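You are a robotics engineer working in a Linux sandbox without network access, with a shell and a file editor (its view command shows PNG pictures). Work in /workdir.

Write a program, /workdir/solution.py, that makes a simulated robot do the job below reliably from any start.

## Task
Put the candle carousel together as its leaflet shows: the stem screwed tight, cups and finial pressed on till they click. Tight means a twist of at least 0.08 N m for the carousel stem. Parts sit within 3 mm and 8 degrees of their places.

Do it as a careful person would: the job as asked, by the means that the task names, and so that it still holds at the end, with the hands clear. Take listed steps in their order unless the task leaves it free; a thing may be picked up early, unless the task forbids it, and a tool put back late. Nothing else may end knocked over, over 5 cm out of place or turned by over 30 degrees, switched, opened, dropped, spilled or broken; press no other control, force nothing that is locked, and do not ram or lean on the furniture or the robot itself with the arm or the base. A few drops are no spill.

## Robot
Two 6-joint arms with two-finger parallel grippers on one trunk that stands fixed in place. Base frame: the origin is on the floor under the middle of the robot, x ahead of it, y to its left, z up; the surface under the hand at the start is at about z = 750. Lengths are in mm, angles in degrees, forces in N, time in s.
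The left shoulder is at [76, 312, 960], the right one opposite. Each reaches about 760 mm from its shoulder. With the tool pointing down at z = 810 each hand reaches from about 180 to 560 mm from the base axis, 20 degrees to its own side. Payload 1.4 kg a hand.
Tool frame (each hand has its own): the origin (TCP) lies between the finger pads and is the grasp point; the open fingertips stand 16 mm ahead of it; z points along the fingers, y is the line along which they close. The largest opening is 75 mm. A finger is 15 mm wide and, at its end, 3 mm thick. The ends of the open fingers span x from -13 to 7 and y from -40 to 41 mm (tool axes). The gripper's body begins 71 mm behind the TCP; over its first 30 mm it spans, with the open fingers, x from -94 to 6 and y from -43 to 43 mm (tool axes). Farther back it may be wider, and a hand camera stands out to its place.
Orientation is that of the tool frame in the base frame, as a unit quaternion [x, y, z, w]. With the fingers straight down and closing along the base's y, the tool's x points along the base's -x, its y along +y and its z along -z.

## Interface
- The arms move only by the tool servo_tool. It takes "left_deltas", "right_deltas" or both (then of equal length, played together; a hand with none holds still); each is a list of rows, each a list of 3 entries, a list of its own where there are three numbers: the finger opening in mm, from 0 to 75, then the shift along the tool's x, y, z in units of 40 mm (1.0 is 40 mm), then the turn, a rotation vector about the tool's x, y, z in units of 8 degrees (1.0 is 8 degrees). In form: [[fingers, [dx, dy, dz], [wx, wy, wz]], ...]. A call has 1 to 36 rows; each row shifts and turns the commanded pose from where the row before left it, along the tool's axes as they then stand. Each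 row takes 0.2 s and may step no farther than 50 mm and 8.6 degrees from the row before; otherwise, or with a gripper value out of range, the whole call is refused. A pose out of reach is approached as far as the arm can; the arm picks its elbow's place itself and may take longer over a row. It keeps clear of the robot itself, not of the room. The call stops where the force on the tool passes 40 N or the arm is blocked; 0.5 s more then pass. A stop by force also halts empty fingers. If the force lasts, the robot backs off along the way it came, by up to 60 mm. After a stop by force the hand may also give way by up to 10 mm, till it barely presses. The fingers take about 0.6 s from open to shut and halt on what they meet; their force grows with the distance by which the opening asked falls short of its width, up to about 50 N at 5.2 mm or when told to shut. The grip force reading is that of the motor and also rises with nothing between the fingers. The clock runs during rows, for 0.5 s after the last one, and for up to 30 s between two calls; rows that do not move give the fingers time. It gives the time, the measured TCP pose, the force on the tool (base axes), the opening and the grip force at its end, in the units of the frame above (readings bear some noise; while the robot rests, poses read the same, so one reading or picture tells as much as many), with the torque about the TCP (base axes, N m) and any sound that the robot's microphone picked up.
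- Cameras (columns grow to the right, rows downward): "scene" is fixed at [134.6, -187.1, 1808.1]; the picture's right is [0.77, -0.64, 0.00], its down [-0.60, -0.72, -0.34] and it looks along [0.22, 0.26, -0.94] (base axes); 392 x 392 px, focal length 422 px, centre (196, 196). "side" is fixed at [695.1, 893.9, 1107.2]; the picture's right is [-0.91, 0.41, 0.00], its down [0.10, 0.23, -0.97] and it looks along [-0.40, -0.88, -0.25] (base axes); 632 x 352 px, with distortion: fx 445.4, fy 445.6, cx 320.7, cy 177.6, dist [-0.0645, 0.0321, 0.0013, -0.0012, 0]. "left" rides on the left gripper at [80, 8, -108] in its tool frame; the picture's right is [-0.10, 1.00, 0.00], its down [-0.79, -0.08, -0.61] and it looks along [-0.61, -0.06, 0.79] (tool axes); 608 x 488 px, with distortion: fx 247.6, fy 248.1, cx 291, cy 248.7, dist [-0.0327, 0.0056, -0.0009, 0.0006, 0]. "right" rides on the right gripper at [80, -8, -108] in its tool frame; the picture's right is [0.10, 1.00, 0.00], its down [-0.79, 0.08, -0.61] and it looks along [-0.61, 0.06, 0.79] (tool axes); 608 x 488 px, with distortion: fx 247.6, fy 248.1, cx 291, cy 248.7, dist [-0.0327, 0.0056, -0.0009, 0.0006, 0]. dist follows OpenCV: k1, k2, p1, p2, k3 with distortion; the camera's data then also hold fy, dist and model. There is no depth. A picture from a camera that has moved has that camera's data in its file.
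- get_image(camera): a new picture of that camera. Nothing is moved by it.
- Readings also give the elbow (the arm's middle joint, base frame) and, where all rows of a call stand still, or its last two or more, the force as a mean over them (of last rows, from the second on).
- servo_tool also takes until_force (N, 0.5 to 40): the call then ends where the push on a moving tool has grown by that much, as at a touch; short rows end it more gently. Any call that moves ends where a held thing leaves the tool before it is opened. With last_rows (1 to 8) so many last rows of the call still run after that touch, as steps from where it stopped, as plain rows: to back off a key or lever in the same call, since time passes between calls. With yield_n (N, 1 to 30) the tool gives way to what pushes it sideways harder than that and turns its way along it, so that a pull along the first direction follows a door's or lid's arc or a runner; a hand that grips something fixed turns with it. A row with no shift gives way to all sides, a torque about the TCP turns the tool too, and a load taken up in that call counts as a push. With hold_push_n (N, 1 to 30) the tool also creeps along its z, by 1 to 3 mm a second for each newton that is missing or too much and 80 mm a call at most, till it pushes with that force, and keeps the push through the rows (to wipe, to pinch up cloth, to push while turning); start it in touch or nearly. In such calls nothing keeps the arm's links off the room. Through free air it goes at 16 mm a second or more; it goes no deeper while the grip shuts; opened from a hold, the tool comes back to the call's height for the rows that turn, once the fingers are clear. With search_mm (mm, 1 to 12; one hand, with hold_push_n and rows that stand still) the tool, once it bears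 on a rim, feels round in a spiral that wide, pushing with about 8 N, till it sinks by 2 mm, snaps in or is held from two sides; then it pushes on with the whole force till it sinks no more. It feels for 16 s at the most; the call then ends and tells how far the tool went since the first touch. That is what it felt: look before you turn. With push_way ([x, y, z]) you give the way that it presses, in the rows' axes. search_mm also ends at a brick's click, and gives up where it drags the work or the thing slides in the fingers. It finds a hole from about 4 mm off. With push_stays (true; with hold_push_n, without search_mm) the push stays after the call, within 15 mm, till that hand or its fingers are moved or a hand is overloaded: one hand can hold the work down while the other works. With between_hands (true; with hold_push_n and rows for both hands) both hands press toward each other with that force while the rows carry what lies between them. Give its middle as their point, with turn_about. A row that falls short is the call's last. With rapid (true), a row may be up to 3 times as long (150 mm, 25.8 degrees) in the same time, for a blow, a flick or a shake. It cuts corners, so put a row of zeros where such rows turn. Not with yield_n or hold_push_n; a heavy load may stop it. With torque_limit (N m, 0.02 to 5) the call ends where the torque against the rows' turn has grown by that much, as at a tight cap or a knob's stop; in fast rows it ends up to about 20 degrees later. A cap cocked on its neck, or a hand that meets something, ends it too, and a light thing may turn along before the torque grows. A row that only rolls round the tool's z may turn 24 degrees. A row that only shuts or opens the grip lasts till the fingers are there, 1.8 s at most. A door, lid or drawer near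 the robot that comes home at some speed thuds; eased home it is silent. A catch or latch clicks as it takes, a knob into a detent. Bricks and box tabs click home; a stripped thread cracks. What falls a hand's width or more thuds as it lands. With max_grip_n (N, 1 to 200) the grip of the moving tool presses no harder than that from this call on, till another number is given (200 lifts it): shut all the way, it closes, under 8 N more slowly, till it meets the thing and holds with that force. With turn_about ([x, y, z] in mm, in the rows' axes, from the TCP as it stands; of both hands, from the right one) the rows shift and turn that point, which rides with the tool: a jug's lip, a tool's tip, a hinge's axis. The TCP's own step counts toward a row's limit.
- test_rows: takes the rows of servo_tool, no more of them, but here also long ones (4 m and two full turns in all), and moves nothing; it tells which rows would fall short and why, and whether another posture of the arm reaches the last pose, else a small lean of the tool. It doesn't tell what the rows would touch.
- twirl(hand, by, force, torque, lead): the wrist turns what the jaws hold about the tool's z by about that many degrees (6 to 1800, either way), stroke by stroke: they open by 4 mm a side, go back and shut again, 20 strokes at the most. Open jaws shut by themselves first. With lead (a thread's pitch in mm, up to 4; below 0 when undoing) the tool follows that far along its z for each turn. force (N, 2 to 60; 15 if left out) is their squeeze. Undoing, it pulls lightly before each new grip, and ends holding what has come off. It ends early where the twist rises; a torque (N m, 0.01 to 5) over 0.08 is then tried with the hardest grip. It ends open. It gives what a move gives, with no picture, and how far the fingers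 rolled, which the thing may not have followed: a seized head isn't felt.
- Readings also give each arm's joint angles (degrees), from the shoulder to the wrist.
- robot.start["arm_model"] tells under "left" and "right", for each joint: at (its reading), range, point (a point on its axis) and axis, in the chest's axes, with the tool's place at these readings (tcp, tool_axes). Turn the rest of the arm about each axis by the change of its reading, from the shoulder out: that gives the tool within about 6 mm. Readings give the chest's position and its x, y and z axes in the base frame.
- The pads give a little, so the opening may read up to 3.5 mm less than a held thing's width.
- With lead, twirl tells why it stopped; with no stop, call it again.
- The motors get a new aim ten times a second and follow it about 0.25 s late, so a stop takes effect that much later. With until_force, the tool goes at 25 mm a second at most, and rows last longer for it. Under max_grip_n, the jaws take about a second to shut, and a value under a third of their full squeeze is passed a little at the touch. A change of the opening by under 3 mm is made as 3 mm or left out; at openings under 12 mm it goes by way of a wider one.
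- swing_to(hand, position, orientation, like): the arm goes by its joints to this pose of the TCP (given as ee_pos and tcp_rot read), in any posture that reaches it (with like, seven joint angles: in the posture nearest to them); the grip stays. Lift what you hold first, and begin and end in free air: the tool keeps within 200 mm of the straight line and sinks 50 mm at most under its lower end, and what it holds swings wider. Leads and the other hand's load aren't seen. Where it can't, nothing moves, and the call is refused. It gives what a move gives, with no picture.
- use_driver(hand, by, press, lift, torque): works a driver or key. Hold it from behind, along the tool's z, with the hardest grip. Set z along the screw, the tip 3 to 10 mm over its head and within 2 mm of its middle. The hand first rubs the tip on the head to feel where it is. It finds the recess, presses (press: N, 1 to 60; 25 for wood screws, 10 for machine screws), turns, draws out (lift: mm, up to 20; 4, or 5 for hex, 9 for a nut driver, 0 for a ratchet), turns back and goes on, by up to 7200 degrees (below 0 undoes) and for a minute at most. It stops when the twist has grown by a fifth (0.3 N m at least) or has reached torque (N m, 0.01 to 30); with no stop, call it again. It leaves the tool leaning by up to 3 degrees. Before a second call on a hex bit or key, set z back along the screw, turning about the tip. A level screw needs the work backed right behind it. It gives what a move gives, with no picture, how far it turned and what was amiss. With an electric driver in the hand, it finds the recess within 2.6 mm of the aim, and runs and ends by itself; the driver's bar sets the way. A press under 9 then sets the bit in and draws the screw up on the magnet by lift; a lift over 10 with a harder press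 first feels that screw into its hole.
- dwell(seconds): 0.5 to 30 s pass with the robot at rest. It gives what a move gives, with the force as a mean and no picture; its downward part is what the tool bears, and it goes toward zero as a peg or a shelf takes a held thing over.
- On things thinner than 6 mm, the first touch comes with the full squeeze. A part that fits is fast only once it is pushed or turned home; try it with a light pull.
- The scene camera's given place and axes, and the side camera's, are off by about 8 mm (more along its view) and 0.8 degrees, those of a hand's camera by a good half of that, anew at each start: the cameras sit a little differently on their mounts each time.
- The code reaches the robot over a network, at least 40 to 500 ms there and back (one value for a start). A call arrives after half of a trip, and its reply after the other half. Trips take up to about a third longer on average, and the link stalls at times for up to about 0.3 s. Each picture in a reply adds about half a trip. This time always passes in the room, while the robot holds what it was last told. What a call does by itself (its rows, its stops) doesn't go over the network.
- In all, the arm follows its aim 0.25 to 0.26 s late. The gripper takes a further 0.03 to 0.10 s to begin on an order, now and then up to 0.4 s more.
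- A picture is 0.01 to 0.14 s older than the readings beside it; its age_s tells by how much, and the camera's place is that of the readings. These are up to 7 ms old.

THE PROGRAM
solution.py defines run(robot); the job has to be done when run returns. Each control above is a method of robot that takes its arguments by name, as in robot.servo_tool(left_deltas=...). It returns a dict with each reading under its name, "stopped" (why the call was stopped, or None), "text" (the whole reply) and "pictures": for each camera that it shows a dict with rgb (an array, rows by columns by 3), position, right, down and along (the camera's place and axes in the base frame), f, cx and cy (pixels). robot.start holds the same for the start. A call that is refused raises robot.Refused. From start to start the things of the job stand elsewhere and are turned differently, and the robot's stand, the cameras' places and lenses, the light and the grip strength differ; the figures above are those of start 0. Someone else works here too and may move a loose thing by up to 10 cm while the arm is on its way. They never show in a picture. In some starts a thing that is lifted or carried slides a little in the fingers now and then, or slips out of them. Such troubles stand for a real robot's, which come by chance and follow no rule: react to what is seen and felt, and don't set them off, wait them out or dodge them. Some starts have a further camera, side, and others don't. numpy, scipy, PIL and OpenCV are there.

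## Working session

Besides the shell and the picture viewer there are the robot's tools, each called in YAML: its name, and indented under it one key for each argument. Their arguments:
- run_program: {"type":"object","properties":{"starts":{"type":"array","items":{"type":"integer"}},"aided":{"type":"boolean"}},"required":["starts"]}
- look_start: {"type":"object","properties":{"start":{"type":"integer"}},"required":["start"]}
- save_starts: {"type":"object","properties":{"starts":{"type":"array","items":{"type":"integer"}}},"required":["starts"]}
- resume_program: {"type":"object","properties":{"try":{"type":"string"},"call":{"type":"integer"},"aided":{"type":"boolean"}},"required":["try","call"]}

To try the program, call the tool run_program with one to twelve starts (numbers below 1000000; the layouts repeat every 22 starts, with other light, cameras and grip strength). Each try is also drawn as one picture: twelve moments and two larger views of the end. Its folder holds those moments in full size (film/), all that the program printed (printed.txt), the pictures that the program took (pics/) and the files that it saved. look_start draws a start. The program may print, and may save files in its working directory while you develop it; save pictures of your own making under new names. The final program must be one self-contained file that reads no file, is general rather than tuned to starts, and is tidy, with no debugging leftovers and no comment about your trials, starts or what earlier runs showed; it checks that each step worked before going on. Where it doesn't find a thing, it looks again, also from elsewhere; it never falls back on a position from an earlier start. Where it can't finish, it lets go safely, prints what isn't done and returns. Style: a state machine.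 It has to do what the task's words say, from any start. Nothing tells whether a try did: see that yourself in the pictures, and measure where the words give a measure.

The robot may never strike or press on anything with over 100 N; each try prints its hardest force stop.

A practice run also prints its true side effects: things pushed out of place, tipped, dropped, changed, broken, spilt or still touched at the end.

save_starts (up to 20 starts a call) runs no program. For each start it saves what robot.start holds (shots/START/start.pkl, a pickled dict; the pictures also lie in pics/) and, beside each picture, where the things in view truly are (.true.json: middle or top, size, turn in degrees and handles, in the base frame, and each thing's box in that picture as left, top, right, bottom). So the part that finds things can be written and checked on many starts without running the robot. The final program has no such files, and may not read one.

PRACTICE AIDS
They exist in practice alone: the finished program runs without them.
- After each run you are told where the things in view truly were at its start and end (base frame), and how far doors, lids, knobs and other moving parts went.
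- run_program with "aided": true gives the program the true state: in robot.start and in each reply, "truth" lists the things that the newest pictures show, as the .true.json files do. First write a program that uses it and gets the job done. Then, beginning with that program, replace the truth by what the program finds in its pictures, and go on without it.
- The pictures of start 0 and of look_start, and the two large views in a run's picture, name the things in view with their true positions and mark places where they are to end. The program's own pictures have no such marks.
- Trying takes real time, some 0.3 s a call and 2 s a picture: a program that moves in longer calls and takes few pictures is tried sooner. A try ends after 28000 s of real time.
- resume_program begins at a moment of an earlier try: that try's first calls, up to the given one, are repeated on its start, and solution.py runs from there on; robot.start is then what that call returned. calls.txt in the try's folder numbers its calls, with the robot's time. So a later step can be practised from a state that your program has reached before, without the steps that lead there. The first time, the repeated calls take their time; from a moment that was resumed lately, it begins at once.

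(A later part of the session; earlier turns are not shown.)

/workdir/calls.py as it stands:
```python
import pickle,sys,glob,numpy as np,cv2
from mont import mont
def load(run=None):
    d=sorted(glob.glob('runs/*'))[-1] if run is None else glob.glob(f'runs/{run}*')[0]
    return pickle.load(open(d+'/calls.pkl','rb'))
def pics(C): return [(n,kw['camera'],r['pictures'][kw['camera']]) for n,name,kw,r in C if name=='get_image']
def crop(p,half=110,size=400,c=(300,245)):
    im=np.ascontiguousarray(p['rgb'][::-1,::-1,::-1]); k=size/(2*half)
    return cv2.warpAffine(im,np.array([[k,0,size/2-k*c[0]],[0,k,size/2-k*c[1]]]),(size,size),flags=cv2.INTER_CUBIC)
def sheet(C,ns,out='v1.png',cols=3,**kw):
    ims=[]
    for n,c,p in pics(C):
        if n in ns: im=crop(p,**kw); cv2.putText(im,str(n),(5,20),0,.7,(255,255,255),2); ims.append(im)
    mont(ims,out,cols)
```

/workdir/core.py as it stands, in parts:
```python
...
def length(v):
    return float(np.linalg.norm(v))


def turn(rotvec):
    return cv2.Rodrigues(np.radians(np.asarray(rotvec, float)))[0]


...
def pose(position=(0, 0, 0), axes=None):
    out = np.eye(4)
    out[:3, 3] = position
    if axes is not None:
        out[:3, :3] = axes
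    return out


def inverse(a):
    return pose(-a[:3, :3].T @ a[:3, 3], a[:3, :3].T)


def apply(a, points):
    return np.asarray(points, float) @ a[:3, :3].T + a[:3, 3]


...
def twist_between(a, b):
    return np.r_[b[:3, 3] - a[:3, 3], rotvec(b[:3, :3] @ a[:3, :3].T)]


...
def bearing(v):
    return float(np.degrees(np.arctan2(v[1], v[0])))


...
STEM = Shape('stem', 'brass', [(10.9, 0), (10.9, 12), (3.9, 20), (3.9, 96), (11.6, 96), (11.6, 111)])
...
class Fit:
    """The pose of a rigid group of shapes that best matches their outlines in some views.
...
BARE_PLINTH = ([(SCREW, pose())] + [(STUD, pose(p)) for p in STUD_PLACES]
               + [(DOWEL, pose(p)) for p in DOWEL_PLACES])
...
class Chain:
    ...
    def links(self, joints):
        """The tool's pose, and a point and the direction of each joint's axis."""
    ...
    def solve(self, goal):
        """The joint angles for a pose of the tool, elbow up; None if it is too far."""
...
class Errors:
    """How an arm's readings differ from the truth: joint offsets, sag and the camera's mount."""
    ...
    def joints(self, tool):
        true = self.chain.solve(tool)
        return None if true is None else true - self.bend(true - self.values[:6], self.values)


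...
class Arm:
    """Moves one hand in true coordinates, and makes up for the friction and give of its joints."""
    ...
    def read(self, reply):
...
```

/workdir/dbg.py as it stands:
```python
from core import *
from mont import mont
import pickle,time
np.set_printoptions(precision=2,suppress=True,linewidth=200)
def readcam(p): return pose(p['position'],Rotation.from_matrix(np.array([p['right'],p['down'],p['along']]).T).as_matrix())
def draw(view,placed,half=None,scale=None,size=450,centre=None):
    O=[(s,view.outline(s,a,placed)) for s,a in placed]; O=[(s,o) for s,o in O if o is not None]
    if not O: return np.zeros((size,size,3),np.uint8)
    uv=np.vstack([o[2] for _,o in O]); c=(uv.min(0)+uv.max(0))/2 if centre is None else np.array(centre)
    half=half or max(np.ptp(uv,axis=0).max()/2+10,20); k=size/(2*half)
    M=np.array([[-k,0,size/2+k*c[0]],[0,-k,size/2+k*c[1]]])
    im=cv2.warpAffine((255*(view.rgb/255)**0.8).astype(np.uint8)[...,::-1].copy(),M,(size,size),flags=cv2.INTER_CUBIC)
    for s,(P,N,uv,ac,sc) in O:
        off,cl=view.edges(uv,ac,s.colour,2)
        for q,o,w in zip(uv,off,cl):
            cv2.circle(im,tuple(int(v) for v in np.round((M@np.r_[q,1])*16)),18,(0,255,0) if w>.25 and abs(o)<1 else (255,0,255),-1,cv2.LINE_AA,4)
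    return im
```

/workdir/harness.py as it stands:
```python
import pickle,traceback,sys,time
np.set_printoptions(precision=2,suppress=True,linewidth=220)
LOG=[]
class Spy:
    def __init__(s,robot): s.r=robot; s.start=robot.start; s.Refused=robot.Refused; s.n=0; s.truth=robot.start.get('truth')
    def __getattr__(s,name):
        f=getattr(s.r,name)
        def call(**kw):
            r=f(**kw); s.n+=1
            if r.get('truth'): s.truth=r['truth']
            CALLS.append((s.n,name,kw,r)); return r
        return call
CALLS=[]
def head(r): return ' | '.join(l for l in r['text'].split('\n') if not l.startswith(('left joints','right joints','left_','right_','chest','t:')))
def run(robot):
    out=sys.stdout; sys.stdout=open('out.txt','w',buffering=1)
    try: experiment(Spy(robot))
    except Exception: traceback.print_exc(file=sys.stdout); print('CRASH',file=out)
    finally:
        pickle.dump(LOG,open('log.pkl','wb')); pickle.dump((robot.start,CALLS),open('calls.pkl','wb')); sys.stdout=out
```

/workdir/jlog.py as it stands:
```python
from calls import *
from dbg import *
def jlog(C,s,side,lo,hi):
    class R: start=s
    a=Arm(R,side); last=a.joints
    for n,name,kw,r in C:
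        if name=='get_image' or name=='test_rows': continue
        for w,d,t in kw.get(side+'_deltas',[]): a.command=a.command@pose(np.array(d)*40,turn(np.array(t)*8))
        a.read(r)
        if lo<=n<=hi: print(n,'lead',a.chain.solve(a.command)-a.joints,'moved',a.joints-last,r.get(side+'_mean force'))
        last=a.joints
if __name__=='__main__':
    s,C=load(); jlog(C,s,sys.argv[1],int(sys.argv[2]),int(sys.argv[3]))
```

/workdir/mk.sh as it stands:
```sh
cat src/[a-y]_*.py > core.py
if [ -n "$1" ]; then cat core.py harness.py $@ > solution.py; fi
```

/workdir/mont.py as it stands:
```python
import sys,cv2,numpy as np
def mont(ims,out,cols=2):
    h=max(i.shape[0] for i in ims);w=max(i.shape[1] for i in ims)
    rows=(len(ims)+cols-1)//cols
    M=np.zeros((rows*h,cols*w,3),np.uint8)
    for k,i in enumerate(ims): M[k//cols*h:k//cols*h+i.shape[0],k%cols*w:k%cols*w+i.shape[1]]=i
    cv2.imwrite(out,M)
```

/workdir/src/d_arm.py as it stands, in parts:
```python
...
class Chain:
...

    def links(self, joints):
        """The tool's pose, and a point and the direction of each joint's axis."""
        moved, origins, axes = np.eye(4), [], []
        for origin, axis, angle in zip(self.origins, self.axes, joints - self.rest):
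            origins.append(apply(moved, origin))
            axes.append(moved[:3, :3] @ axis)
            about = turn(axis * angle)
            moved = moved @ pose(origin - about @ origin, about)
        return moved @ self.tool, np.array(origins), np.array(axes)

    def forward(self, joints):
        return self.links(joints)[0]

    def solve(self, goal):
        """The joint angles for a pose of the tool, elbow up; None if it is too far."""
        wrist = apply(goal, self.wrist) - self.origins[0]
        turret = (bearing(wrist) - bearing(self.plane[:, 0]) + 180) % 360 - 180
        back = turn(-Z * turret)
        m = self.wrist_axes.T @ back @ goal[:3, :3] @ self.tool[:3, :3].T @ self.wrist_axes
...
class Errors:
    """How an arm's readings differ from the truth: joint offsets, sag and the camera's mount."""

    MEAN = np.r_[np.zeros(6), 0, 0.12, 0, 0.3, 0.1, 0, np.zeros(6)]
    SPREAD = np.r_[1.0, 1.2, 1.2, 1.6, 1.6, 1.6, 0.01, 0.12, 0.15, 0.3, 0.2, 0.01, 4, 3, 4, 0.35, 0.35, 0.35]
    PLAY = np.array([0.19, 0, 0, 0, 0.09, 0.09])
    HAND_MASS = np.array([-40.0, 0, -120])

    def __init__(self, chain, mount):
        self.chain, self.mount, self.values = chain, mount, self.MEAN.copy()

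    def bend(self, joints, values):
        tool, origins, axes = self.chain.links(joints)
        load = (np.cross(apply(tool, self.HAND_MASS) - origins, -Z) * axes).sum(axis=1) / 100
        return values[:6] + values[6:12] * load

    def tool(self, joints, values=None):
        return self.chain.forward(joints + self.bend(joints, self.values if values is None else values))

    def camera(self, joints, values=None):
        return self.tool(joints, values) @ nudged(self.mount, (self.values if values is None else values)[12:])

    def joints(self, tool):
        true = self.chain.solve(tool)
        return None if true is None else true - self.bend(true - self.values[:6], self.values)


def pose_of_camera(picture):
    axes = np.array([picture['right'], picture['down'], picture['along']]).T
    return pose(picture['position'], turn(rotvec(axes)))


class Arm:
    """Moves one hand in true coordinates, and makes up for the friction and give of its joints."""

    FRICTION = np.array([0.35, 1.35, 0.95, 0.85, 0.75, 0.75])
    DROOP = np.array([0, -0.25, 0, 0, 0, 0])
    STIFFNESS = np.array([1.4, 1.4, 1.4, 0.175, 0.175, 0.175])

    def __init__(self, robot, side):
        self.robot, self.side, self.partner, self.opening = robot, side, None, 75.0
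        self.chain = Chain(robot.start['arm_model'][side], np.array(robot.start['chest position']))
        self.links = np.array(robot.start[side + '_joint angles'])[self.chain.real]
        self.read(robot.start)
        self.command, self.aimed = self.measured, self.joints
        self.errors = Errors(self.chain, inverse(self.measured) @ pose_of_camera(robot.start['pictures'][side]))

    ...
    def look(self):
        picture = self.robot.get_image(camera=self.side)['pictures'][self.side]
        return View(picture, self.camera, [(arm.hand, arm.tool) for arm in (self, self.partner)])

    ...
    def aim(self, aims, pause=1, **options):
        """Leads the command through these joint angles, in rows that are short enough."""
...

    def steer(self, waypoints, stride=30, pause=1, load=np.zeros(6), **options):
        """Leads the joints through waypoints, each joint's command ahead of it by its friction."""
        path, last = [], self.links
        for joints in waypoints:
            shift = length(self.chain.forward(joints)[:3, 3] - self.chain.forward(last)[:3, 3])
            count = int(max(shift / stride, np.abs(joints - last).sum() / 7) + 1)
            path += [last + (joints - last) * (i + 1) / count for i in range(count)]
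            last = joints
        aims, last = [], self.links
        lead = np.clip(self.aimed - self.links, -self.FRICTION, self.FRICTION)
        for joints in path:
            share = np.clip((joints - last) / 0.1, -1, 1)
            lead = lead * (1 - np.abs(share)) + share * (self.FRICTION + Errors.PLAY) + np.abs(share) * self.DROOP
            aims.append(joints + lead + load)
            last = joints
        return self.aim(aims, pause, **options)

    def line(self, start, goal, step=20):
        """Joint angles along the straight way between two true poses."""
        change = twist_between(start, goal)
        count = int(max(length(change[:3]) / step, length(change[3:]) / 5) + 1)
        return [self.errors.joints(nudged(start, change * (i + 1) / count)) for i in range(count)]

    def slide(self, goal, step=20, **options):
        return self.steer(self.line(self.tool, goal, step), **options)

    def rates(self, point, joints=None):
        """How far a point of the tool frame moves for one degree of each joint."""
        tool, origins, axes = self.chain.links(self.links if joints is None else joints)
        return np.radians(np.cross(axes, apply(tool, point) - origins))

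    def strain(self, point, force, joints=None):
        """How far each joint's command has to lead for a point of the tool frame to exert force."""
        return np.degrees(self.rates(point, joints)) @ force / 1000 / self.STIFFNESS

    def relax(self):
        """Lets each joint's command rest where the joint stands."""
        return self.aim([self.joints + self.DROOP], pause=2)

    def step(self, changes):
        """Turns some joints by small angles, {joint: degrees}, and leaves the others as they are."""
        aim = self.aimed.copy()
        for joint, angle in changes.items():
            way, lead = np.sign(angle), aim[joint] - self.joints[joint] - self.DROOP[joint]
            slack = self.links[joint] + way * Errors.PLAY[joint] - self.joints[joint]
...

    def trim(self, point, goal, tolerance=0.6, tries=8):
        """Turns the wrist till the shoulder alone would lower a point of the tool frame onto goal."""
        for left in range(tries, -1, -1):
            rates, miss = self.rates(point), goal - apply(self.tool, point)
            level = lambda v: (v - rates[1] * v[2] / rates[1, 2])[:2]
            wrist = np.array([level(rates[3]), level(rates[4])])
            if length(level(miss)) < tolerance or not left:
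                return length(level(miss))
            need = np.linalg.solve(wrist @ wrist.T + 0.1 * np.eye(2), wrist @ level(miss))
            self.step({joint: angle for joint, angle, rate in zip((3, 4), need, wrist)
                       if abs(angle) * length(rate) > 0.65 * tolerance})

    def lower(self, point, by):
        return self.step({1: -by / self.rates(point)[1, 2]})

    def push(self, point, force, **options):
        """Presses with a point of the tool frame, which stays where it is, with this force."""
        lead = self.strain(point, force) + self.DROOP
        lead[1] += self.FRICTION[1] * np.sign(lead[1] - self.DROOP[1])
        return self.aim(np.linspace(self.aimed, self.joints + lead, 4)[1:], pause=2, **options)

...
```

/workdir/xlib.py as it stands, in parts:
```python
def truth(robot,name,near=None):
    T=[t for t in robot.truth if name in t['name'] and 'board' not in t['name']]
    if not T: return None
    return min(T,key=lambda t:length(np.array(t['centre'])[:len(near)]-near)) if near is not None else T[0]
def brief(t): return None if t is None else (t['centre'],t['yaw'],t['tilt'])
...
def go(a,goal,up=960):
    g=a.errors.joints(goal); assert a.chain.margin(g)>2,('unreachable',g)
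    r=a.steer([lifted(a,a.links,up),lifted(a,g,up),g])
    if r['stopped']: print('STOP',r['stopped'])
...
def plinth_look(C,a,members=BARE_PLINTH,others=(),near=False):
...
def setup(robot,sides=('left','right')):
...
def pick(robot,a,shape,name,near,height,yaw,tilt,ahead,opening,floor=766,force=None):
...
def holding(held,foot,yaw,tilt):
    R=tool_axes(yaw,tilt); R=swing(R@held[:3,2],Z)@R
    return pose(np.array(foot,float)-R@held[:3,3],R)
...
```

run_program:
  starts: [3]
  aided: true

```text
start 3: the program ran to its end; ended at 95 s after 40 calls; force stops 0; side effects: cc stem is still touched; picture: runs/016_start3/film.png
truly, at the start (base frame, mm): carousel plinth middle [515.0, 104.0, 766.0], turned -95.0 degrees; carousel candle middle [422.0, 375.0, 798.0], turned 90.0 degrees; carousel candle middle [512.0, 375.0, 798.0], turned 90.0 degrees; carousel candle middle [422.0, 425.0, 798.0], turned 90.0 degrees; carousel candle middle [512.0, 425.0, 798.0], turned 90.0 degrees; wooden fir tree middle [507.0, -225.0, 795.0], turned -90.0 degrees; wooden fir tree middle [427.0, -175.0, 795.0], turned -90.0 degrees; vane wheel middle [467.0, -95.0, 776.0], turned -90.0 degrees; candle cup middle [394.0, 264.0, 780.0], turned 86.0 degrees; candle cup middle [507.0, 260.0, 780.0], turned 90.0 degrees; candle cup middle [427.0, 320.0, 780.0], turned 90.0 degrees; candle cup middle [481.0, 314.0, 780.0], turned -121.0 degrees; carousel stem middle [427.0, -225.0, 836.0], turned -90.0 degrees; finial middle [507.0, -175.0, 781.0], turned -90.0 degrees; candle board middle [467.0, 345.0, 767.0], turned 0.0 degrees; trimmings board middle [467.0, -145.0, 762.0], turned -180.0 degrees
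truly, at the end (base frame, mm): carousel plinth middle [515.0, 104.0, 766.0], turned -95.0 degrees; carousel candle middle [422.0, 375.0, 798.0], turned 90.0 degrees; carousel candle middle [512.0, 375.0, 798.0], turned 90.0 degrees; carousel candle middle [422.0, 425.0, 798.0], turned 90.0 degrees; carousel candle middle [512.0, 425.0, 798.0], turned 90.0 degrees; wooden fir tree middle [507.0, -225.0, 795.0], turned -90.0 degrees; wooden fir tree middle [427.0, -175.0, 795.0], turned -90.0 degrees; vane wheel middle [467.0, -95.0, 776.0], turned -90.0 degrees; candle cup middle [394.0, 264.0, 780.0], turned 86.0 degrees; candle cup middle [507.0, 260.0, 780.0], turned 90.0 degrees; candle cup middle [427.0, 320.0, 780.0], turned 90.0 degrees; candle cup middle [481.0, 314.0, 780.0], turned -121.0 degrees; carousel stem middle [517.0, 103.0, 851.0], turned -26.0 degrees; finial middle [507.0, -175.0, 781.0], turned -90.0 degrees; candle carousel leaflet middle [760.0, 100.0, 883.0], turned -90.0 degrees; trimmings board middle [467.0, -145.0, 762.0], turned -180.0 degrees
```

```bash
cd /workdir && cat $(ls -d runs/* | tail -1)/out.txt
```

```text
 plinth 0.9 None
 plinth 0.9 [ 0.46  1.09  2.13  0.68 -0.68 -0.31]
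 plinth 0.96 [ 1.91  1.23  1.68  0.25 -0.48  0.15]
fingers True [ 0.04  0.   -0.43  1.57  0.43 -3.85] [ 0.33 -1.16 -1.18  0.33  0.11 -0.12]
plinth [509.48 101.   770.01] [515. 104. 770.]
stem seen [ 422.72 -229.04  765.91] 0.59 truth [ 421.48 -228.    766.  ]
 slide err [-4.34 -0.38 -3.42 -0.03  0.91  0.06]
 slide err [-3.95 -0.98 -2.78 -0.26  1.05 -0.03]
 trimmed 1 [ 0.24 -0.64 -0.13 -0.23 -0.33  0.16]
 width 23.0 52.0 
 in hand [-0.    0.49  0.13  0.93 -0.31 -0.02] 0.62 ([420.0, -228.0, 870.0], -90.0, 2)
 plinth 0.93 [-1.02  0.3   0.17  0.21  0.33 -0.06]
 in hand [-0.18  0.59 -0.31  0.41  0.64 -0.03] 0.72
 miss [-6.13 -6.89 11.97] lean [1.77 1.13]
 plinth 0.89 [0.48 0.24 1.09 0.12 0.1  0.22]
 in hand [-0.09 -0.06 -0.26 -0.37  0.09  0.01] 0.73
 miss [-7.42 -7.19  8.79] lean [1.68 1.38]
trim 0.4997212814454467
30  | ([515.0, 103.0, 852.0], -25.0, 0) PL ([515.0, 104.0, 766.0], -95.0, 0) foot [510.13 101.28 780.12] F [0.7, 0.3, -1.7] T [0.0, 0.05, 0.02] w 23.0 lead [ 0.04 -0.09 -1.01 -1.68  0.48 -0.02]  
32 lower | ([517.0, 103.0, 852.0], -26.0, 0) PL ([515.0, 104.0, 766.0], -95.0, 0) foot [512.04 101.29 779.89] F [1.2, 1.4, -0.9] T [0.0, 0.03, 0.05] w 23.0 lead [ 0.06  1.05 -1.27 -1.15  0.17 -0.15]  
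34 lower | ([517.0, 103.0, 852.0], -26.0, 1) PL ([515.0, 104.0, 766.0], -95.0, 0) foot [512.11 101.47 779.25] F [-3.1, -2.0, -1.9] T [0.05, -0.02, 0.05] w 23.0 lead [ 0.12  1.22 -1.17 -1.15  0.37  0.02]  
36 lower | ([517.0, 103.0, 852.0], -26.0, 1) PL ([515.0, 104.0, 766.0], -95.0, 0) foot [512.45 101.86 778.93] F [-0.2, 0.2, -0.6] T [-0.01, 0.03, -0.01] w 23.0 lead [ 0.19  1.36 -0.98 -1.17  0.4  -0.03]  
38 lower | ([517.0, 103.0, 851.0], -26.0, 0) PL ([515.0, 104.0, 766.0], -95.0, 0) foot [511.72 101.32 776.97] F [-4.9, -3.4, 0.3] T [-0.01, 0.08, 0.01] w 23.0 lead [ 0.14  1.65 -1.35 -0.93  0.24 -0.05]  
40 lower | ([517.0, 103.0, 851.0], -26.0, 0) PL ([515.0, 104.0, 766.0], -95.0, 0) foot [511.83 101.4  777.04] F [-1.0, -1.0, 1.8] T [-0.1, 0.12, -0.01] w 23.0 lead [ 0.18  1.88 -1.2  -1.03  0.27 -0.01]  
```

```bash
cd /workdir && cat > t23.py <<'E'
from calls import *
from dbg import *
import sys
def series(s,C,side):
    class R: start=s
    a=Arm(R,side); out=[]; cmd=a.command; last=a.joints
    for n,name,kw,r in C:
        if name!='servo_tool': continue
        Q=[a.chain.solve(cmd)]
        for w,d,t in kw.get(side+'_deltas',[]): cmd=cmd@pose(np.array(d)*40,turn(np.array(t)*8)); Q.append(a.chain.solve(cmd))
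        a.read(r)
        if r['stopped'] or 'out of reach' in r['text']: break
        if len(Q)>1 and all(q is not None for q in Q):
            Q=np.array(Q); tool,o,ax=a.chain.links(a.joints); load=(np.cross(apply(tool,Errors.HAND_MASS)-o,-Z)*ax).sum(1)/100
            for j in range(6):
                d=Q[-1,j]-Q[::-1,j]; k=np.nonzero(np.abs(d)>1e-3)[0]
                if not len(k): continue
                sg=np.sign(d[k[0]]); run=np.maximum.accumulate(sg*d); end=np.nonzero(sg*d<run-1e-3)[0]; amp=run[end[0]] if len(end) else run[-1]
                if amp>4 and a.width>40: out.append((j,sg,load[j],Q[-1,j]-a.joints[j],sg*d[k[0]],a.joints[j]))
        last=a.joints
    return np.array(out)
for run in sys.argv[1:]:
    s,C=load(run)
    for side in('left','right'):
        D=series(s,C,side)
        if len(D)<40: continue
        print(run,side)
        for j in range(6):
            d=D[D[:,0]==j]; A=np.c_[d[:,1],np.ones(len(d)),d[:,2]]; x=np.linalg.solve(A.T@A+np.diag([0,0.01,.05]),A.T@d[:,3]); print('  J',j,len(d),'f,c,g',x,'res',round(np.std(d[:,3]-A@x),2),'load',d[:,2].min().round(2),d[:,2].max().round(2))
E
python t23.py 015_start5 016 014 013; python jlog.py right 12 30
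```

```text
015_start5 left
  J 0 8 f,c,g [0.42 0.02 0.  ] res 0.07 load 0.0 0.0
  J 1 9 f,c,g [ 0.94 -1.26  0.45] res 0.17 load 2.45 4.55
  J 2 12 f,c,g [ 1.19 -1.96  0.59] res 0.36 load 2.38 3.06
  J 3 9 f,c,g [ 1.19  0.35 -1.27] res 0.2 load -0.01 0.64
  J 4 8 f,c,g [ 0.69 -0.1  -0.32] res 0.18 load -0.0 0.17
  J 5 10 f,c,g [ 0.8   0.2  -0.01] res 0.27 load -0.0 0.0
13 lead [-0.37  1.16 -1.36 -1.4   0.81 -0.82] moved [ -0.84  11.65  -1.23 -10.43   0.28  -0.59] None
14 lead [-0.18  1.12  0.87 -1.87  0.67 -0.69] moved [-0.01  1.88  1.14 -2.84  0.2  -0.08] None
15 lead [-0.15  1.15  0.66 -1.49  0.66 -0.38] moved [-0.03 -0.04  0.21 -1.54  0.01 -0.32] [0.17, 0.32, 1.42]
16 lead [-0.09  1.1   0.79 -1.55  0.81 -0.38] moved [-0.07  0.06 -0.13  0.06 -0.15 -0.  ] [-0.5, 0.26, 1.85]
17 lead [-0.25 -1.66 -1.32 -0.22  0.6  -0.38] moved [ 0.13 -5.38 -5.   11.88  0.12 -0.02] None
19 lead [ 0.38  1.34 -2.34  0.55 -1.49 -1.08] moved [ 22.33  40.89 -70.71  27.12 -22.74 -26.02] None
20 lead [ 0.3   0.57 -1.16 -0.46 -1.3  -0.8 ] moved [  3.43  17.55 -12.11   5.08  -3.72  -4.28] None
22 lead [ 0.54 -1.49  0.83 -2.52  0.74  0.34] moved [ 0.08 -0.94  2.32 -1.87  0.46  0.59] None
24 lead [ 0.25 -0.1  -0.48  0.3   0.24  0.07] moved [-0.25 -0.14  0.47 -0.29 -0.24 -0.07] [-1.14, -0.42, -0.69]
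25 lead [ 0.07 -0.07 -0.53 -2.44 -0.86  0.05] moved [ 0.18 -0.03  0.06 -0.44  0.06  0.02] [-0.49, -0.71, -1.29]
26 lead [ 0.08 -0.17 -0.33 -2.06 -1.19  0.02] moved [-0.01  0.11 -0.2  -2.28  0.    0.03] [0.93, 0.83, -0.62]
27 lead [ 0.07 -0.09 -1.05  1.21 -1.42 -0.02] moved [ 0.02 -0.08  0.72 -0.04 -0.1   0.04] [1.76, 1.07, -0.73]
28 lead [ 0.04  0.03 -1.3   0.6  -1.64 -0.  ] moved [ 0.03 -0.12  0.25  0.6  -0.   -0.01] [-0.61, -0.05, -1.89]
29 lead [ 0.08 -0.03 -1.18 -1.43 -1.46  0.06] moved [-0.05  0.06 -0.12  0.04 -0.4  -0.06] [-1.89, -1.09, -1.65]
30 lead [ 0.04 -0.09 -1.02 -1.67  0.48 -0.02] moved [ 0.04  0.06 -0.17 -0.5   0.41  0.08] [0.99, 0.64, -1.08]
```

```bash
cd /workdir && python - <<'E'
s=open('src/d_arm.py').read()
s=s.replace('''    def links(self, joints):''','''    def links(self, joints):''')
s=s.replace('''    def forward(self, joints):
        return self.links(joints)[0]
''','''    def forward(self, joints):
        return self.links(joints)[0]

    def load(self, joints):
        """The lever of the hand's weight about each joint, in units of 100 mm."""
        tool, origins, axes = self.links(joints)
        return (np.cross(apply(tool, [-40, 0, -120]) - origins, -Z) * axes).sum(axis=1) / 100
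''')
s=s.replace('''    HAND_MASS = np.array([-40.0, 0, -120])
''','')
s=s.replace('''        tool, origins, axes = self.chain.links(joints)
        load = (np.cross(apply(tool, self.HAND_MASS) - origins, -Z) * axes).sum(axis=1) / 100
        return values[:6] + values[6:12] * load
''','''        return values[:6] + values[6:12] * self.chain.load(joints)
''')
s=s.replace('''def pose_of_camera''','''class Drag:
    """Learns how far each joint's command has to lead it, against friction and against weight."""

    MEAN = np.array([[0.4, 0, 0], [1.2, 0, -0.05], [1.1, 0, -0.1], [0.95, 0, -1.2], [0.75, 0, -0.8], [0.75, 0, 0]])
    SPREAD = np.array([[0.1, 0.05, 0], [0.3, 0.3, 0.1], [0.3, 0.3, 0.1], [0.25, 0.2, 0.6], [0.2, 0.1, 0.6], [0.2, 0.1, 0]])

    def __init__(self, chain):
        self.chain, self.values = chain, self.MEAN.copy()
        self.covers = [np.diag(spread ** 2) for spread in self.SPREAD]

    def terms(self, joints, way):
        return np.c_[way * np.ones(6), np.ones(6), self.chain.load(joints)]

    def lead(self, joints, way):
        return (self.terms(joints, way) * self.values).sum(axis=1)

    def learn(self, joints, way, lead):
        misses, terms = np.clip(lead - self.lead(joints, way), -0.6, 0.6), self.terms(joints, way)
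        for j in np.flatnonzero(np.abs(way) > 0.99):
            cover = self.covers[j] + np.diag((self.MEAN[j, 0] * np.array([0.04, 0.06, 0])) ** 2)
            gain = cover @ terms[j] / (terms[j] @ cover @ terms[j] + (0.2 * self.MEAN[j, 0]) ** 2)
            self.values[j] += gain * misses[j]
            self.covers[j] = cover - np.outer(gain, terms[j] @ cover)


def pose_of_camera''')
s=s.replace('''    FRICTION = np.array([0.35, 1.35, 0.95, 0.85, 0.75, 0.75])
    DROOP = np.array([0, -0.25, 0, 0, 0, 0])
''','')
s=s.replace('''        self.command, self.aimed = self.measured, self.joints
        self.errors =''','''        self.command, self.aimed, self.drag = self.measured, self.joints, Drag(self.chain)
        self.errors =''')
a=s.index("    def steer("); b=s.index("    def line(")
s=s[:a]+'''    def steer(self, waypoints, stride=30, free=True, **options):
        """Leads the joints through waypoints against their friction, and lets them rest at the end."""
        path, last = [], self.links
        for joints in waypoints:
            shift = length(self.chain.forward(joints)[:3, 3] - self.chain.forward(last)[:3, 3])
            count = int(max(shift / stride, np.abs(joints - last).sum() / 7) + 1)
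            path += [last + (joints - last) * (i + 1) / count for i in range(count)]
            last = joints
        aims, last, slack, way = [], self.links, self.joints - self.links, np.zeros(6)
        for joints in path:
            share = np.clip((joints - last) / 0.03, -1, 1)
            way, slack = way * (1 - np.abs(share)) + share, slack * (1 - np.abs(share)) + share * Errors.PLAY
            aims.append(joints + slack + self.drag.lead(joints, way))
            last = joints
        reply = self.aim(aims + aims[-1:] * 3 + [last + slack + self.drag.lead(last, 0)], **options)
        if free and not reply['stopped']:
            self.drag.learn(self.joints, way, aims[-1] - self.joints)
        return reply

'''+s[b:]
a=s.index("    def relax("); b=s.index("    def trim(")
s=s[:a]+'''    def relax(self):
        """Lets each joint's command rest where the joint stands."""
        return self.aim([self.joints + self.drag.lead(self.joints, 0)], pause=2)

    def step(self, changes, **options):
        """Turns some joints by small angles, {joint: degrees}, and leaves the others as they are."""
        return self.steer([self.links + [changes.get(j, 0) for j in range(6)]], stride=4, **options)

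'''+s[b:]
s=s.replace('''    def lower(self, point, by):
        return self.step({1: -by / self.rates(point)[1, 2]})
''','''    def lower(self, point, by, **options):
        return self.step({1: -by / self.rates(point)[1, 2]}, **options)
''')
s=s.replace('''        lead = self.strain(point, force) + self.DROOP
        lead[1] += self.FRICTION[1] * np.sign(lead[1] - self.DROOP[1])
''','''        lead = self.strain(point, force)
        lead += self.drag.lead(self.joints, np.clip(lead / self.drag.values[:, 0], -1, 1) * [0, 1, 0, 0, 0, 0])
''')
open('src/d_arm.py','w').write(s)
E
cat > x5.py <<'E'
def rep(robot,a,name,held,tag=''):
    t=truth(robot,name,apply(a.tool,held[:3,3])); p=truth(robot,'plinth')
    print(robot.n,tag,'|',brief(t),'PL',brief(p),'foot',apply(a.tool,held[:3,3]),'F',a.reply[a.side+'_wrist_force'],'T',a.reply[a.side+'_ft_torque'],'w',a.width,'lead',a.aimed-a.joints,head(a.reply),a.reply['stopped'] or '')
def relook(robot,C,a,shape,held,local,members,learn=True):
    if learn: v=plinth_look(C,a,members,[(shape,a.tool@held)],near=True)
    else:
        v=a.look(); f=Fit([v],members,C.plinth,[3,3,3,1,1,3],others=[(shape,a.tool@held)],reaches=(6,4,3,2,1.5)); v.camera=C.plinth@inverse(f.pose)@v.camera
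    tool=v.tool
    f=Fit([v],[(shape,pose())],tool@held,[1.5,1.5,.7,1.5,1.5,1.5],reaches=(5,3,2,2)); print(' in hand',twist_between(tool@held,f.pose),round(f.match,2),end='')
    held=inverse(tool)@f.pose; goal=apply(C.plinth,local)+apply(a.tool,held[:3,3])-f.pose[:3,3]; print(' miss',apply(a.tool,held[:3,3])-goal,'lean',f.pose[:2,2]*57)
    return held,goal
def align(robot,C,a,shape,held,local,hover,yaw,tilt,members,looks=2):
    for k in range(looks):
        held,goal=relook(robot,C,a,shape,held,local,members)
        if k<looks-1: a.slide(holding(held,goal+Z*hover,yaw,tilt),step=5)
    return held,goal
def seat(robot,C,a,shape,name,held,local,top,depth,members,tries=4):
    for k in range(tries):
        held,goal=relook(robot,C,a,shape,held,local,members); P=held[:3,3]
        n=robot.n; e=a.trim(P,goal+Z*(top-.7),0.5); print(' trim',round(e,2),robot.n-n,apply(a.tool,P)-goal)
        a.lower(P,apply(a.tool,P)[2]-goal[2]-top+depth+2,free=False); print(' down',apply(a.tool,P)-goal)
        h2,g2=relook(robot,C,a,shape,held,local,members,False); rep(robot,a,name,held,'seated?')
        if (apply(a.tool,h2[:3,3])-g2)[2]<top-depth/2: return h2
        a.lower(P,apply(a.tool,P)[2]-goal[2]-top-4,free=False)
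def stem_experiment(robot):
    A,C=setup(robot,('right',)); a=A['right']
    s=np.array(truth(robot,'stem')['centre']); tilt=45
    held=pick(robot,a,STEM,'stem',None,103.5,bearing(s-a.chain.origins[0]),tilt,2,50)
    b=bearing(C.plinth[:3,3]-a.chain.origins[0]); yaw=b+35
    go(a,holding(held,C.plinth[:3,3]+Z*22,yaw,tilt),990)
    held,goal=align(robot,C,a,STEM,held,np.zeros(3),14,yaw,tilt,BARE_PLINTH); P=held[:3,3]
    held=seat(robot,C,a,STEM,'stem',held,np.zeros(3),10,4,BARE_PLINTH)
    print(a.drag.values)
    pickle.dump((held,C.plinth,a.errors.values,a.drag.values),open('state.pkl','wb'))
    return A,C,held
experiment=stem_experiment
E
sh mk.sh xlib.py x5.py
```

```text
(no output)
```

run_program:
  starts: [3]
  aided: true

```text
start 3: the program ran to its end; ended at 128 s after 47 calls; force stops 0; side effects: cc stem is still touched; picture: runs/017_start3/film.png
truly, at the start (base frame, mm): carousel plinth middle [515.0, 104.0, 766.0], turned -95.0 degrees; carousel candle middle [422.0, 375.0, 798.0], turned 90.0 degrees; carousel candle middle [512.0, 375.0, 798.0], turned 90.0 degrees; carousel candle middle [422.0, 425.0, 798.0], turned 90.0 degrees; carousel candle middle [512.0, 425.0, 798.0], turned 90.0 degrees; wooden fir tree middle [507.0, -225.0, 795.0], turned -90.0 degrees; wooden fir tree middle [427.0, -175.0, 795.0], turned -90.0 degrees; vane wheel middle [467.0, -95.0, 776.0], turned -90.0 degrees; candle cup middle [394.0, 264.0, 780.0], turned 86.0 degrees; candle cup middle [507.0, 260.0, 780.0], turned 90.0 degrees; candle cup middle [427.0, 320.0, 780.0], turned 90.0 degrees; candle cup middle [481.0, 314.0, 780.0], turned -121.0 degrees; carousel stem middle [427.0, -225.0, 836.0], turned -90.0 degrees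; finial middle [507.0, -175.0, 781.0], turned -90.0 degrees; candle board middle [467.0, 345.0, 767.0], turned 0.0 degrees; trimmings board middle [467.0, -145.0, 762.0], turned -180.0 degrees
truly, at the end (base frame, mm): carousel plinth middle [515.0, 104.0, 766.0], turned -95.0 degrees; carousel candle middle [422.0, 375.0, 798.0], turned 90.0 degrees; carousel candle middle [512.0, 375.0, 798.0], turned 90.0 degrees; carousel candle middle [422.0, 425.0, 798.0], turned 90.0 degrees; carousel candle middle [512.0, 425.0, 798.0], turned 90.0 degrees; wooden fir tree middle [507.0, -225.0, 795.0], turned -90.0 degrees; wooden fir tree middle [427.0, -175.0, 795.0], turned -90.0 degrees; vane wheel middle [467.0, -95.0, 776.0], turned -90.0 degrees; candle cup middle [394.0, 264.0, 780.0], turned 86.0 degrees; candle cup middle [507.0, 260.0, 780.0], turned 90.0 degrees; candle cup middle [427.0, 320.0, 780.0], turned 90.0 degrees; candle cup middle [481.0, 314.0, 780.0], turned -121.0 degrees; carousel stem middle [516.0, 104.0, 850.0], turned -24.0 degrees; finial middle [507.0, -175.0, 781.0], turned -90.0 degrees; candle carousel leaflet middle [760.0, 100.0, 883.0], turned -90.0 degrees; trimmings board middle [467.0, -145.0, 762.0], turned 180.0 degrees
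```

```bash
cd /workdir && cat $(ls -d runs/* | tail -1)/out.txt
```

```text
 plinth 0.9 None
 plinth 0.88 [ 1.63  0.76  2.71  1.25 -0.96 -0.34]
 plinth 0.96 [ 1.26 -0.06  0.83 -0.12 -0.24 -0.14]
fingers True [ 0.05  0.08 -0.1   0.95  0.29 -4.01] [ 0.3  -1.11 -1.92  0.31  0.32 -0.13]
plinth [509.52 100.93 770.  ] [515. 104. 770.]
stem seen [ 421.73 -229.62  765.84] 0.64 truth [ 421.52 -228.07  766.  ]
 slide err [-3.84 -1.75 -3.23 -0.15  0.71 -0.11]
 slide err [ 0.33 -0.73  1.86 -0.04  0.1  -0.07]
 trimmed 1 [ 0.28 -0.38  1.85  0.05  0.1   0.02]
 width 22.7 51.9 
 in hand [-0.62  0.66  0.05  0.64 -0.12 -0.02] 0.63 ([421.0, -227.0, 870.0], -90.0, 2)
 plinth 0.77 [ 1.32 -1.21  1.13 -0.51  0.27 -0.06]
 in hand [-0.74  0.11 -0.31  0.2   0.6  -0.01] 0.72 miss [-2.81 -1.08 15.81] lean [0.9  0.52]
 plinth 0.93 [-2.16  2.08 -0.1   0.01 -0.06 -0.09]
 in hand [ 0.17 -0.02 -0.16 -0.25 -0.04  0.01] 0.73 miss [-4.77 -4.33  9.13] lean [1.37 0.79]
 plinth 0.95 [-0.87  1.12 -0.21  0.04 -0.05 -0.07]
 in hand [-0.11 -0.08 -0.1  -0.16  0.07  0.  ] 0.74 miss [-4.8  -4.16  8.9 ] lean [1.44 0.95]
 trim 0.97 8 [-0.9  -0.8   8.53]
 down [-1.32 -0.99  7.99]
 in hand [ 0.07 -0.14 -0.02 -0.24 -0.02  0.  ] 0.81 miss [-0.64 -1.08  9.22] lean [0.54 1.27]
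35 seated? | ([515.0, 103.0, 851.0], -25.0, 1) PL ([515.0, 104.0, 766.0], -95.0, 0) foot [509.42  99.62 777.95] F [-2.9, -2.6, -1.6] T [0.0, 0.0, -0.05] w 22.7 lead [ 0.06 -0.16  0.25 -1.43 -0.16 -0.27]  
 plinth 0.71 [-0.76  0.57 -0.9   0.66 -0.13 -0.23]
 in hand [ 0.06 -0.13 -0.02 -0.21 -0.01  0.  ] 0.75 miss [-0.3  -1.1   9.07] lean [0.62 0.75]
 trim 1.91 8 [ 2.83  1.72 14.23]
 down [1.09 0.46 7.73]
 in hand [ 0.1   0.3  -0.41 -0.47  0.    0.01] 0.76 miss [1.11 1.03 7.5 ] lean [0.7  0.46]
47 seated? | ([516.0, 104.0, 850.0], -24.0, 1) PL ([515.0, 104.0, 766.0], -95.0, 0) foot [511.89 100.73 777.45] F [-2.6, -1.4, -2.3] T [-0.01, 0.01, -0.03] w 22.7 lead [ 0.06 -0.13  0.11 -1.61 -0.45 -0.32]  
[[ 0.46 -0.06  0.  ]
 [ 1.17 -0.16 -0.07]
 [ 0.98  0.26 -0.03]
 [ 0.95 -1.06 -0.81]
 [ 1.   -0.28 -1.15]
 [ 0.69 -0.29  0.  ]]
```

```bash
cd /workdir && cat > jlog.py <<'E'
from calls import *
from dbg import *
def jlog(C,s,side,lo,hi):
    class R: start=s
    a=Arm(R,side); last=a.joints; cmd=a.command
    for n,name,kw,r in C:
        if name!='servo_tool': continue
        Q=[]
        for w,d,t in kw.get(side+'_deltas',[]): cmd=cmd@pose(np.array(d)*40,turn(np.array(t)*8)); Q.append(a.chain.solve(cmd))
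        a.read(r)
        if r['stopped']: cmd=a.measured
        if lo<=n<=hi and Q: print(n,len(Q),'peak',Q[max(-4,-len(Q))]-a.joints,'rest',Q[-1]-a.joints,'moved',a.joints-last)
        last=a.joints
if __name__=='__main__':
    s,C=load(); jlog(C,s,sys.argv[1],int(sys.argv[2]),int(sys.argv[3]))
E
python jlog.py right 3 47
```

```text
3 36 peak [ 0.17 -0.49 -0.84 -0.84 -0.84 -0.65] rest [ 0.17  1.26 -0.84 -0.81 -0.84 -0.65] moved [ 56.98  50.64 -49.88 -32.01 -19.91  -9.95]
4 3 peak [ 0.42  1.18 -0.59 -1.02 -0.92 -0.71] rest [ 0.01  0.08  0.56 -0.22 -0.03 -0.  ] moved [-0.25  0.08 -0.25  0.21  0.08  0.06]
6 24 peak [ 0.48  1.01  0.69 -0.76  0.87  0.56] rest [ 0.07 -0.12 -0.23 -0.08 -0.01 -0.14] moved [  6.23  -5.65  18.47 -16.66  17.96  32.71]
8 25 peak [ 0.28  1.15 -0.56  0.46  0.94  0.42] rest [-0.14  0.05  0.3  -0.2   0.07 -0.24] moved [  7.57   3.61 -17.71  18.6   22.36  35.26]
10 36 peak [ 5.17  1.93 -2.86 -1.29  0.67  3.26] rest [-0.26 -1.41  0.96  0.93 -0.92 -0.91] moved [-62.05 -42.51  43.18  24.66 -17.96 -47.2 ]
11 11 peak [-0.69 -0.93  0.68  0.74 -0.93 -1.07] rest [-0.29  0.18 -0.1   0.07 -0.07 -0.44] moved [-8.62 -6.04  6.65  3.9  -2.63 -6.79]
12 33 peak [ 0.39  0.53  0.76 -0.92 -0.85  0.23] rest [-0.1  -0.55  0.02 -0.25  0.04 -0.48] moved [ 32.69 -11.47  34.4  -67.75  -0.47  21.28]
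14 11 peak [-0.45  0.99 -1.24 -1.29 -0.86 -0.86] rest [ 0.05  0.06 -0.5  -0.64  0.02 -0.2 ] moved [ -0.79  11.    -0.7  -10.13  -0.16  -0.72]
15 8 peak [ 0.51  1.14  1.11 -1.79  0.62  0.54] rest [ 0.05  0.19  0.26 -1.1   0.12 -0.05] moved [ 0.42  1.73  0.59 -2.95  0.01  0.03]
16 6 peak [ 0.01  0.01 -0.04 -0.53 -1.01 -0.24] rest [ 0.01  0.01 -0.04 -0.53 -0.14 -0.24] moved [-0.05  0.    0.01 -0.02 -0.14  0.01]
17 3 peak [-0.05  0.01 -0.01 -0.56 -0.18 -0.29] rest [-0.05  0.01 -0.01 -0.56 -0.18 -0.29] moved [ 0.06 -0.   -0.02  0.03  0.04  0.04]
18 11 peak [-0.2  -1.49 -1.24 -0.51 -0.19 -0.29] rest [-0.06 -0.51 -0.33 -1.25 -0.04 -0.19] moved [-0.09 -4.8  -5.17 11.47  0.   -0.07]
20 36 peak [-1.62 -4.37  5.69 -2.83  0.66  1.49] rest [ 0.39  0.6  -0.97 -0.29 -1.45 -0.92] moved [ 22.32  42.04 -73.36  27.87 -22.76 -26.48]
21 13 peak [ 0.32  0.21 -0.39 -0.72 -1.59 -0.86] rest [-0.15 -0.9   0.57 -1.3  -0.7  -0.21] moved [  3.43  17.18 -11.68   4.77  -3.4   -4.07]
23 7 peak [-0.53 -2.19  1.77 -2.78 -0.78 -1.18] rest [-0.07 -1.15  0.9  -2.31  0.15 -0.53] moved [-0.47 -0.35  2.19 -1.34 -0.81 -0.49]
26 7 peak [-0.1  -0.5   0.07 -2.59 -1.25 -0.35] rest [-0.1  -0.5   0.07 -2.   -0.35 -0.35] moved [ 0.04 -0.02  0.09 -0.2   0.04  0.06]
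27 7 peak [-0.1  -0.51  0.13 -2.59 -1.15 -0.21] rest [-0.1  -0.51  0.13 -1.92 -0.25 -0.21] moved [ 0.04 -0.01  0.03 -0.28 -0.15 -0.08]
28 6 peak [-0.15 -0.47 -0.17 -1.86 -0.29 -0.39] rest [-0.15 -0.47 -0.17 -1.11 -0.29 -0.39] moved [ 0.09 -0.05  0.33 -0.95  0.06  0.1 ]
29 6 peak [-0.02 -0.6   0.26 -2.25 -0.19 -0.23] rest [-0.02 -0.6   0.26 -1.51 -0.19 -0.23] moved [-0.04  0.07 -0.1   0.16 -0.04 -0.06]
30 6 peak [-0.09 -0.44 -0.07 -2.01 -0.27 -0.34] rest [-0.09 -0.44 -0.07 -1.23 -0.27 -0.34] moved [ 0.03 -0.08  0.23 -0.28  0.04  0.05]
31 6 peak [-0.06 -0.4  -0.17 -1.98 -0.23 -0.29] rest [-0.06 -0.4  -0.17 -1.2  -0.23 -0.29] moved [ 0.   -0.12  0.33 -0.22  0.    0.  ]
32 6 peak [-0.09 -0.51  0.11 -2.17 -0.25 -0.31] rest [-0.09 -0.51  0.11 -1.4  -0.25 -0.32] moved [ 0.03 -0.02  0.06 -0.05  0.02  0.03]
33 6 peak [-0.03 -0.57  0.26 -2.33 -0.21 -0.26] rest [-0.03 -0.57  0.26 -1.54 -0.21 -0.26] moved [-0.04  0.05 -0.09  0.06 -0.02 -0.03]
34 7 peak [ 0.05  1.01  0.24 -1.42 -0.16 -0.27] rest [ 0.05 -0.16  0.24 -1.42 -0.16 -0.27] moved [-0.11  0.08 -0.07  0.11 -0.07 -0.02]
36 7 peak [ 0.03 -2.29  0.32 -1.41 -0.23 -0.28] rest [ 0.03 -1.13  0.32 -1.41 -0.23 -0.28] moved [-0.1   0.01 -0.16  0.09 -0.   -0.01]
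38 6 peak [-0.02 -0.53  0.13 -2.32 -1.29 -0.25] rest [-0.02 -0.53  0.13 -1.5  -0.38 -0.25] moved [-0.04  0.    0.04 -0.02 -0.02 -0.03]
39 6 peak [-0.04 -0.56  0.26 -2.48 -1.41 -0.27] rest [-0.04 -0.56  0.26 -1.64 -0.49 -0.27] moved [-0.02  0.04 -0.09  0.07 -0.01 -0.02]
40 6 peak [-0.07 -0.4  -0.14 -2.18 -1.52 -0.27] rest [-0.07 -0.4  -0.14 -1.31 -0.58 -0.27] moved [ 0.01 -0.13  0.3  -0.32 -0.02 -0.02]
41 6 peak [-0.08 -0.59  0.41 -2.58 -1.75 -0.31] rest [-0.08 -0.59  0.41 -1.73 -0.79 -0.31] moved [ 0.01  0.07 -0.24  0.21  0.15  0.02]
42 6 peak [-0.02 -0.63  0.28 -2.31 -1.48 -0.3 ] rest [-0.02 -0.63  0.28 -1.43 -0.48 -0.3 ] moved [-0.04  0.1  -0.12 -0.18 -0.4   0.02]
43 6 peak [-0.18 -0.3  -0.06 -0.66 -0.65 -0.35] rest [-0.18 -0.3  -0.06 -1.54 -0.65 -0.35] moved [ 0.12 -0.22  0.22  0.22  0.19  0.06]
44 6 peak [-0.13 -0.79  0.76 -3.08 -0.48 -0.22] rest [-0.13 -0.79  0.76 -2.22 -0.48 -0.22] moved [ 0.07  0.26 -0.6   0.47  0.01 -0.07]
45 6 peak [-0.02 -0.51  0.71 -2.62 -0.31 -0.3 ] rest [-0.02 -0.51  0.71 -1.68 -0.31 -0.3 ] moved [-0.04 -0.02 -0.55 -0.21 -0.15  0.01]
46 8 peak [ 0.06  1.04  0.1  -1.61 -0.45 -0.32] rest [ 0.06 -0.13  0.1  -1.61 -0.45 -0.32] moved [-0.12  0.6   0.06 -0.01 -0.02  0.03]
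```

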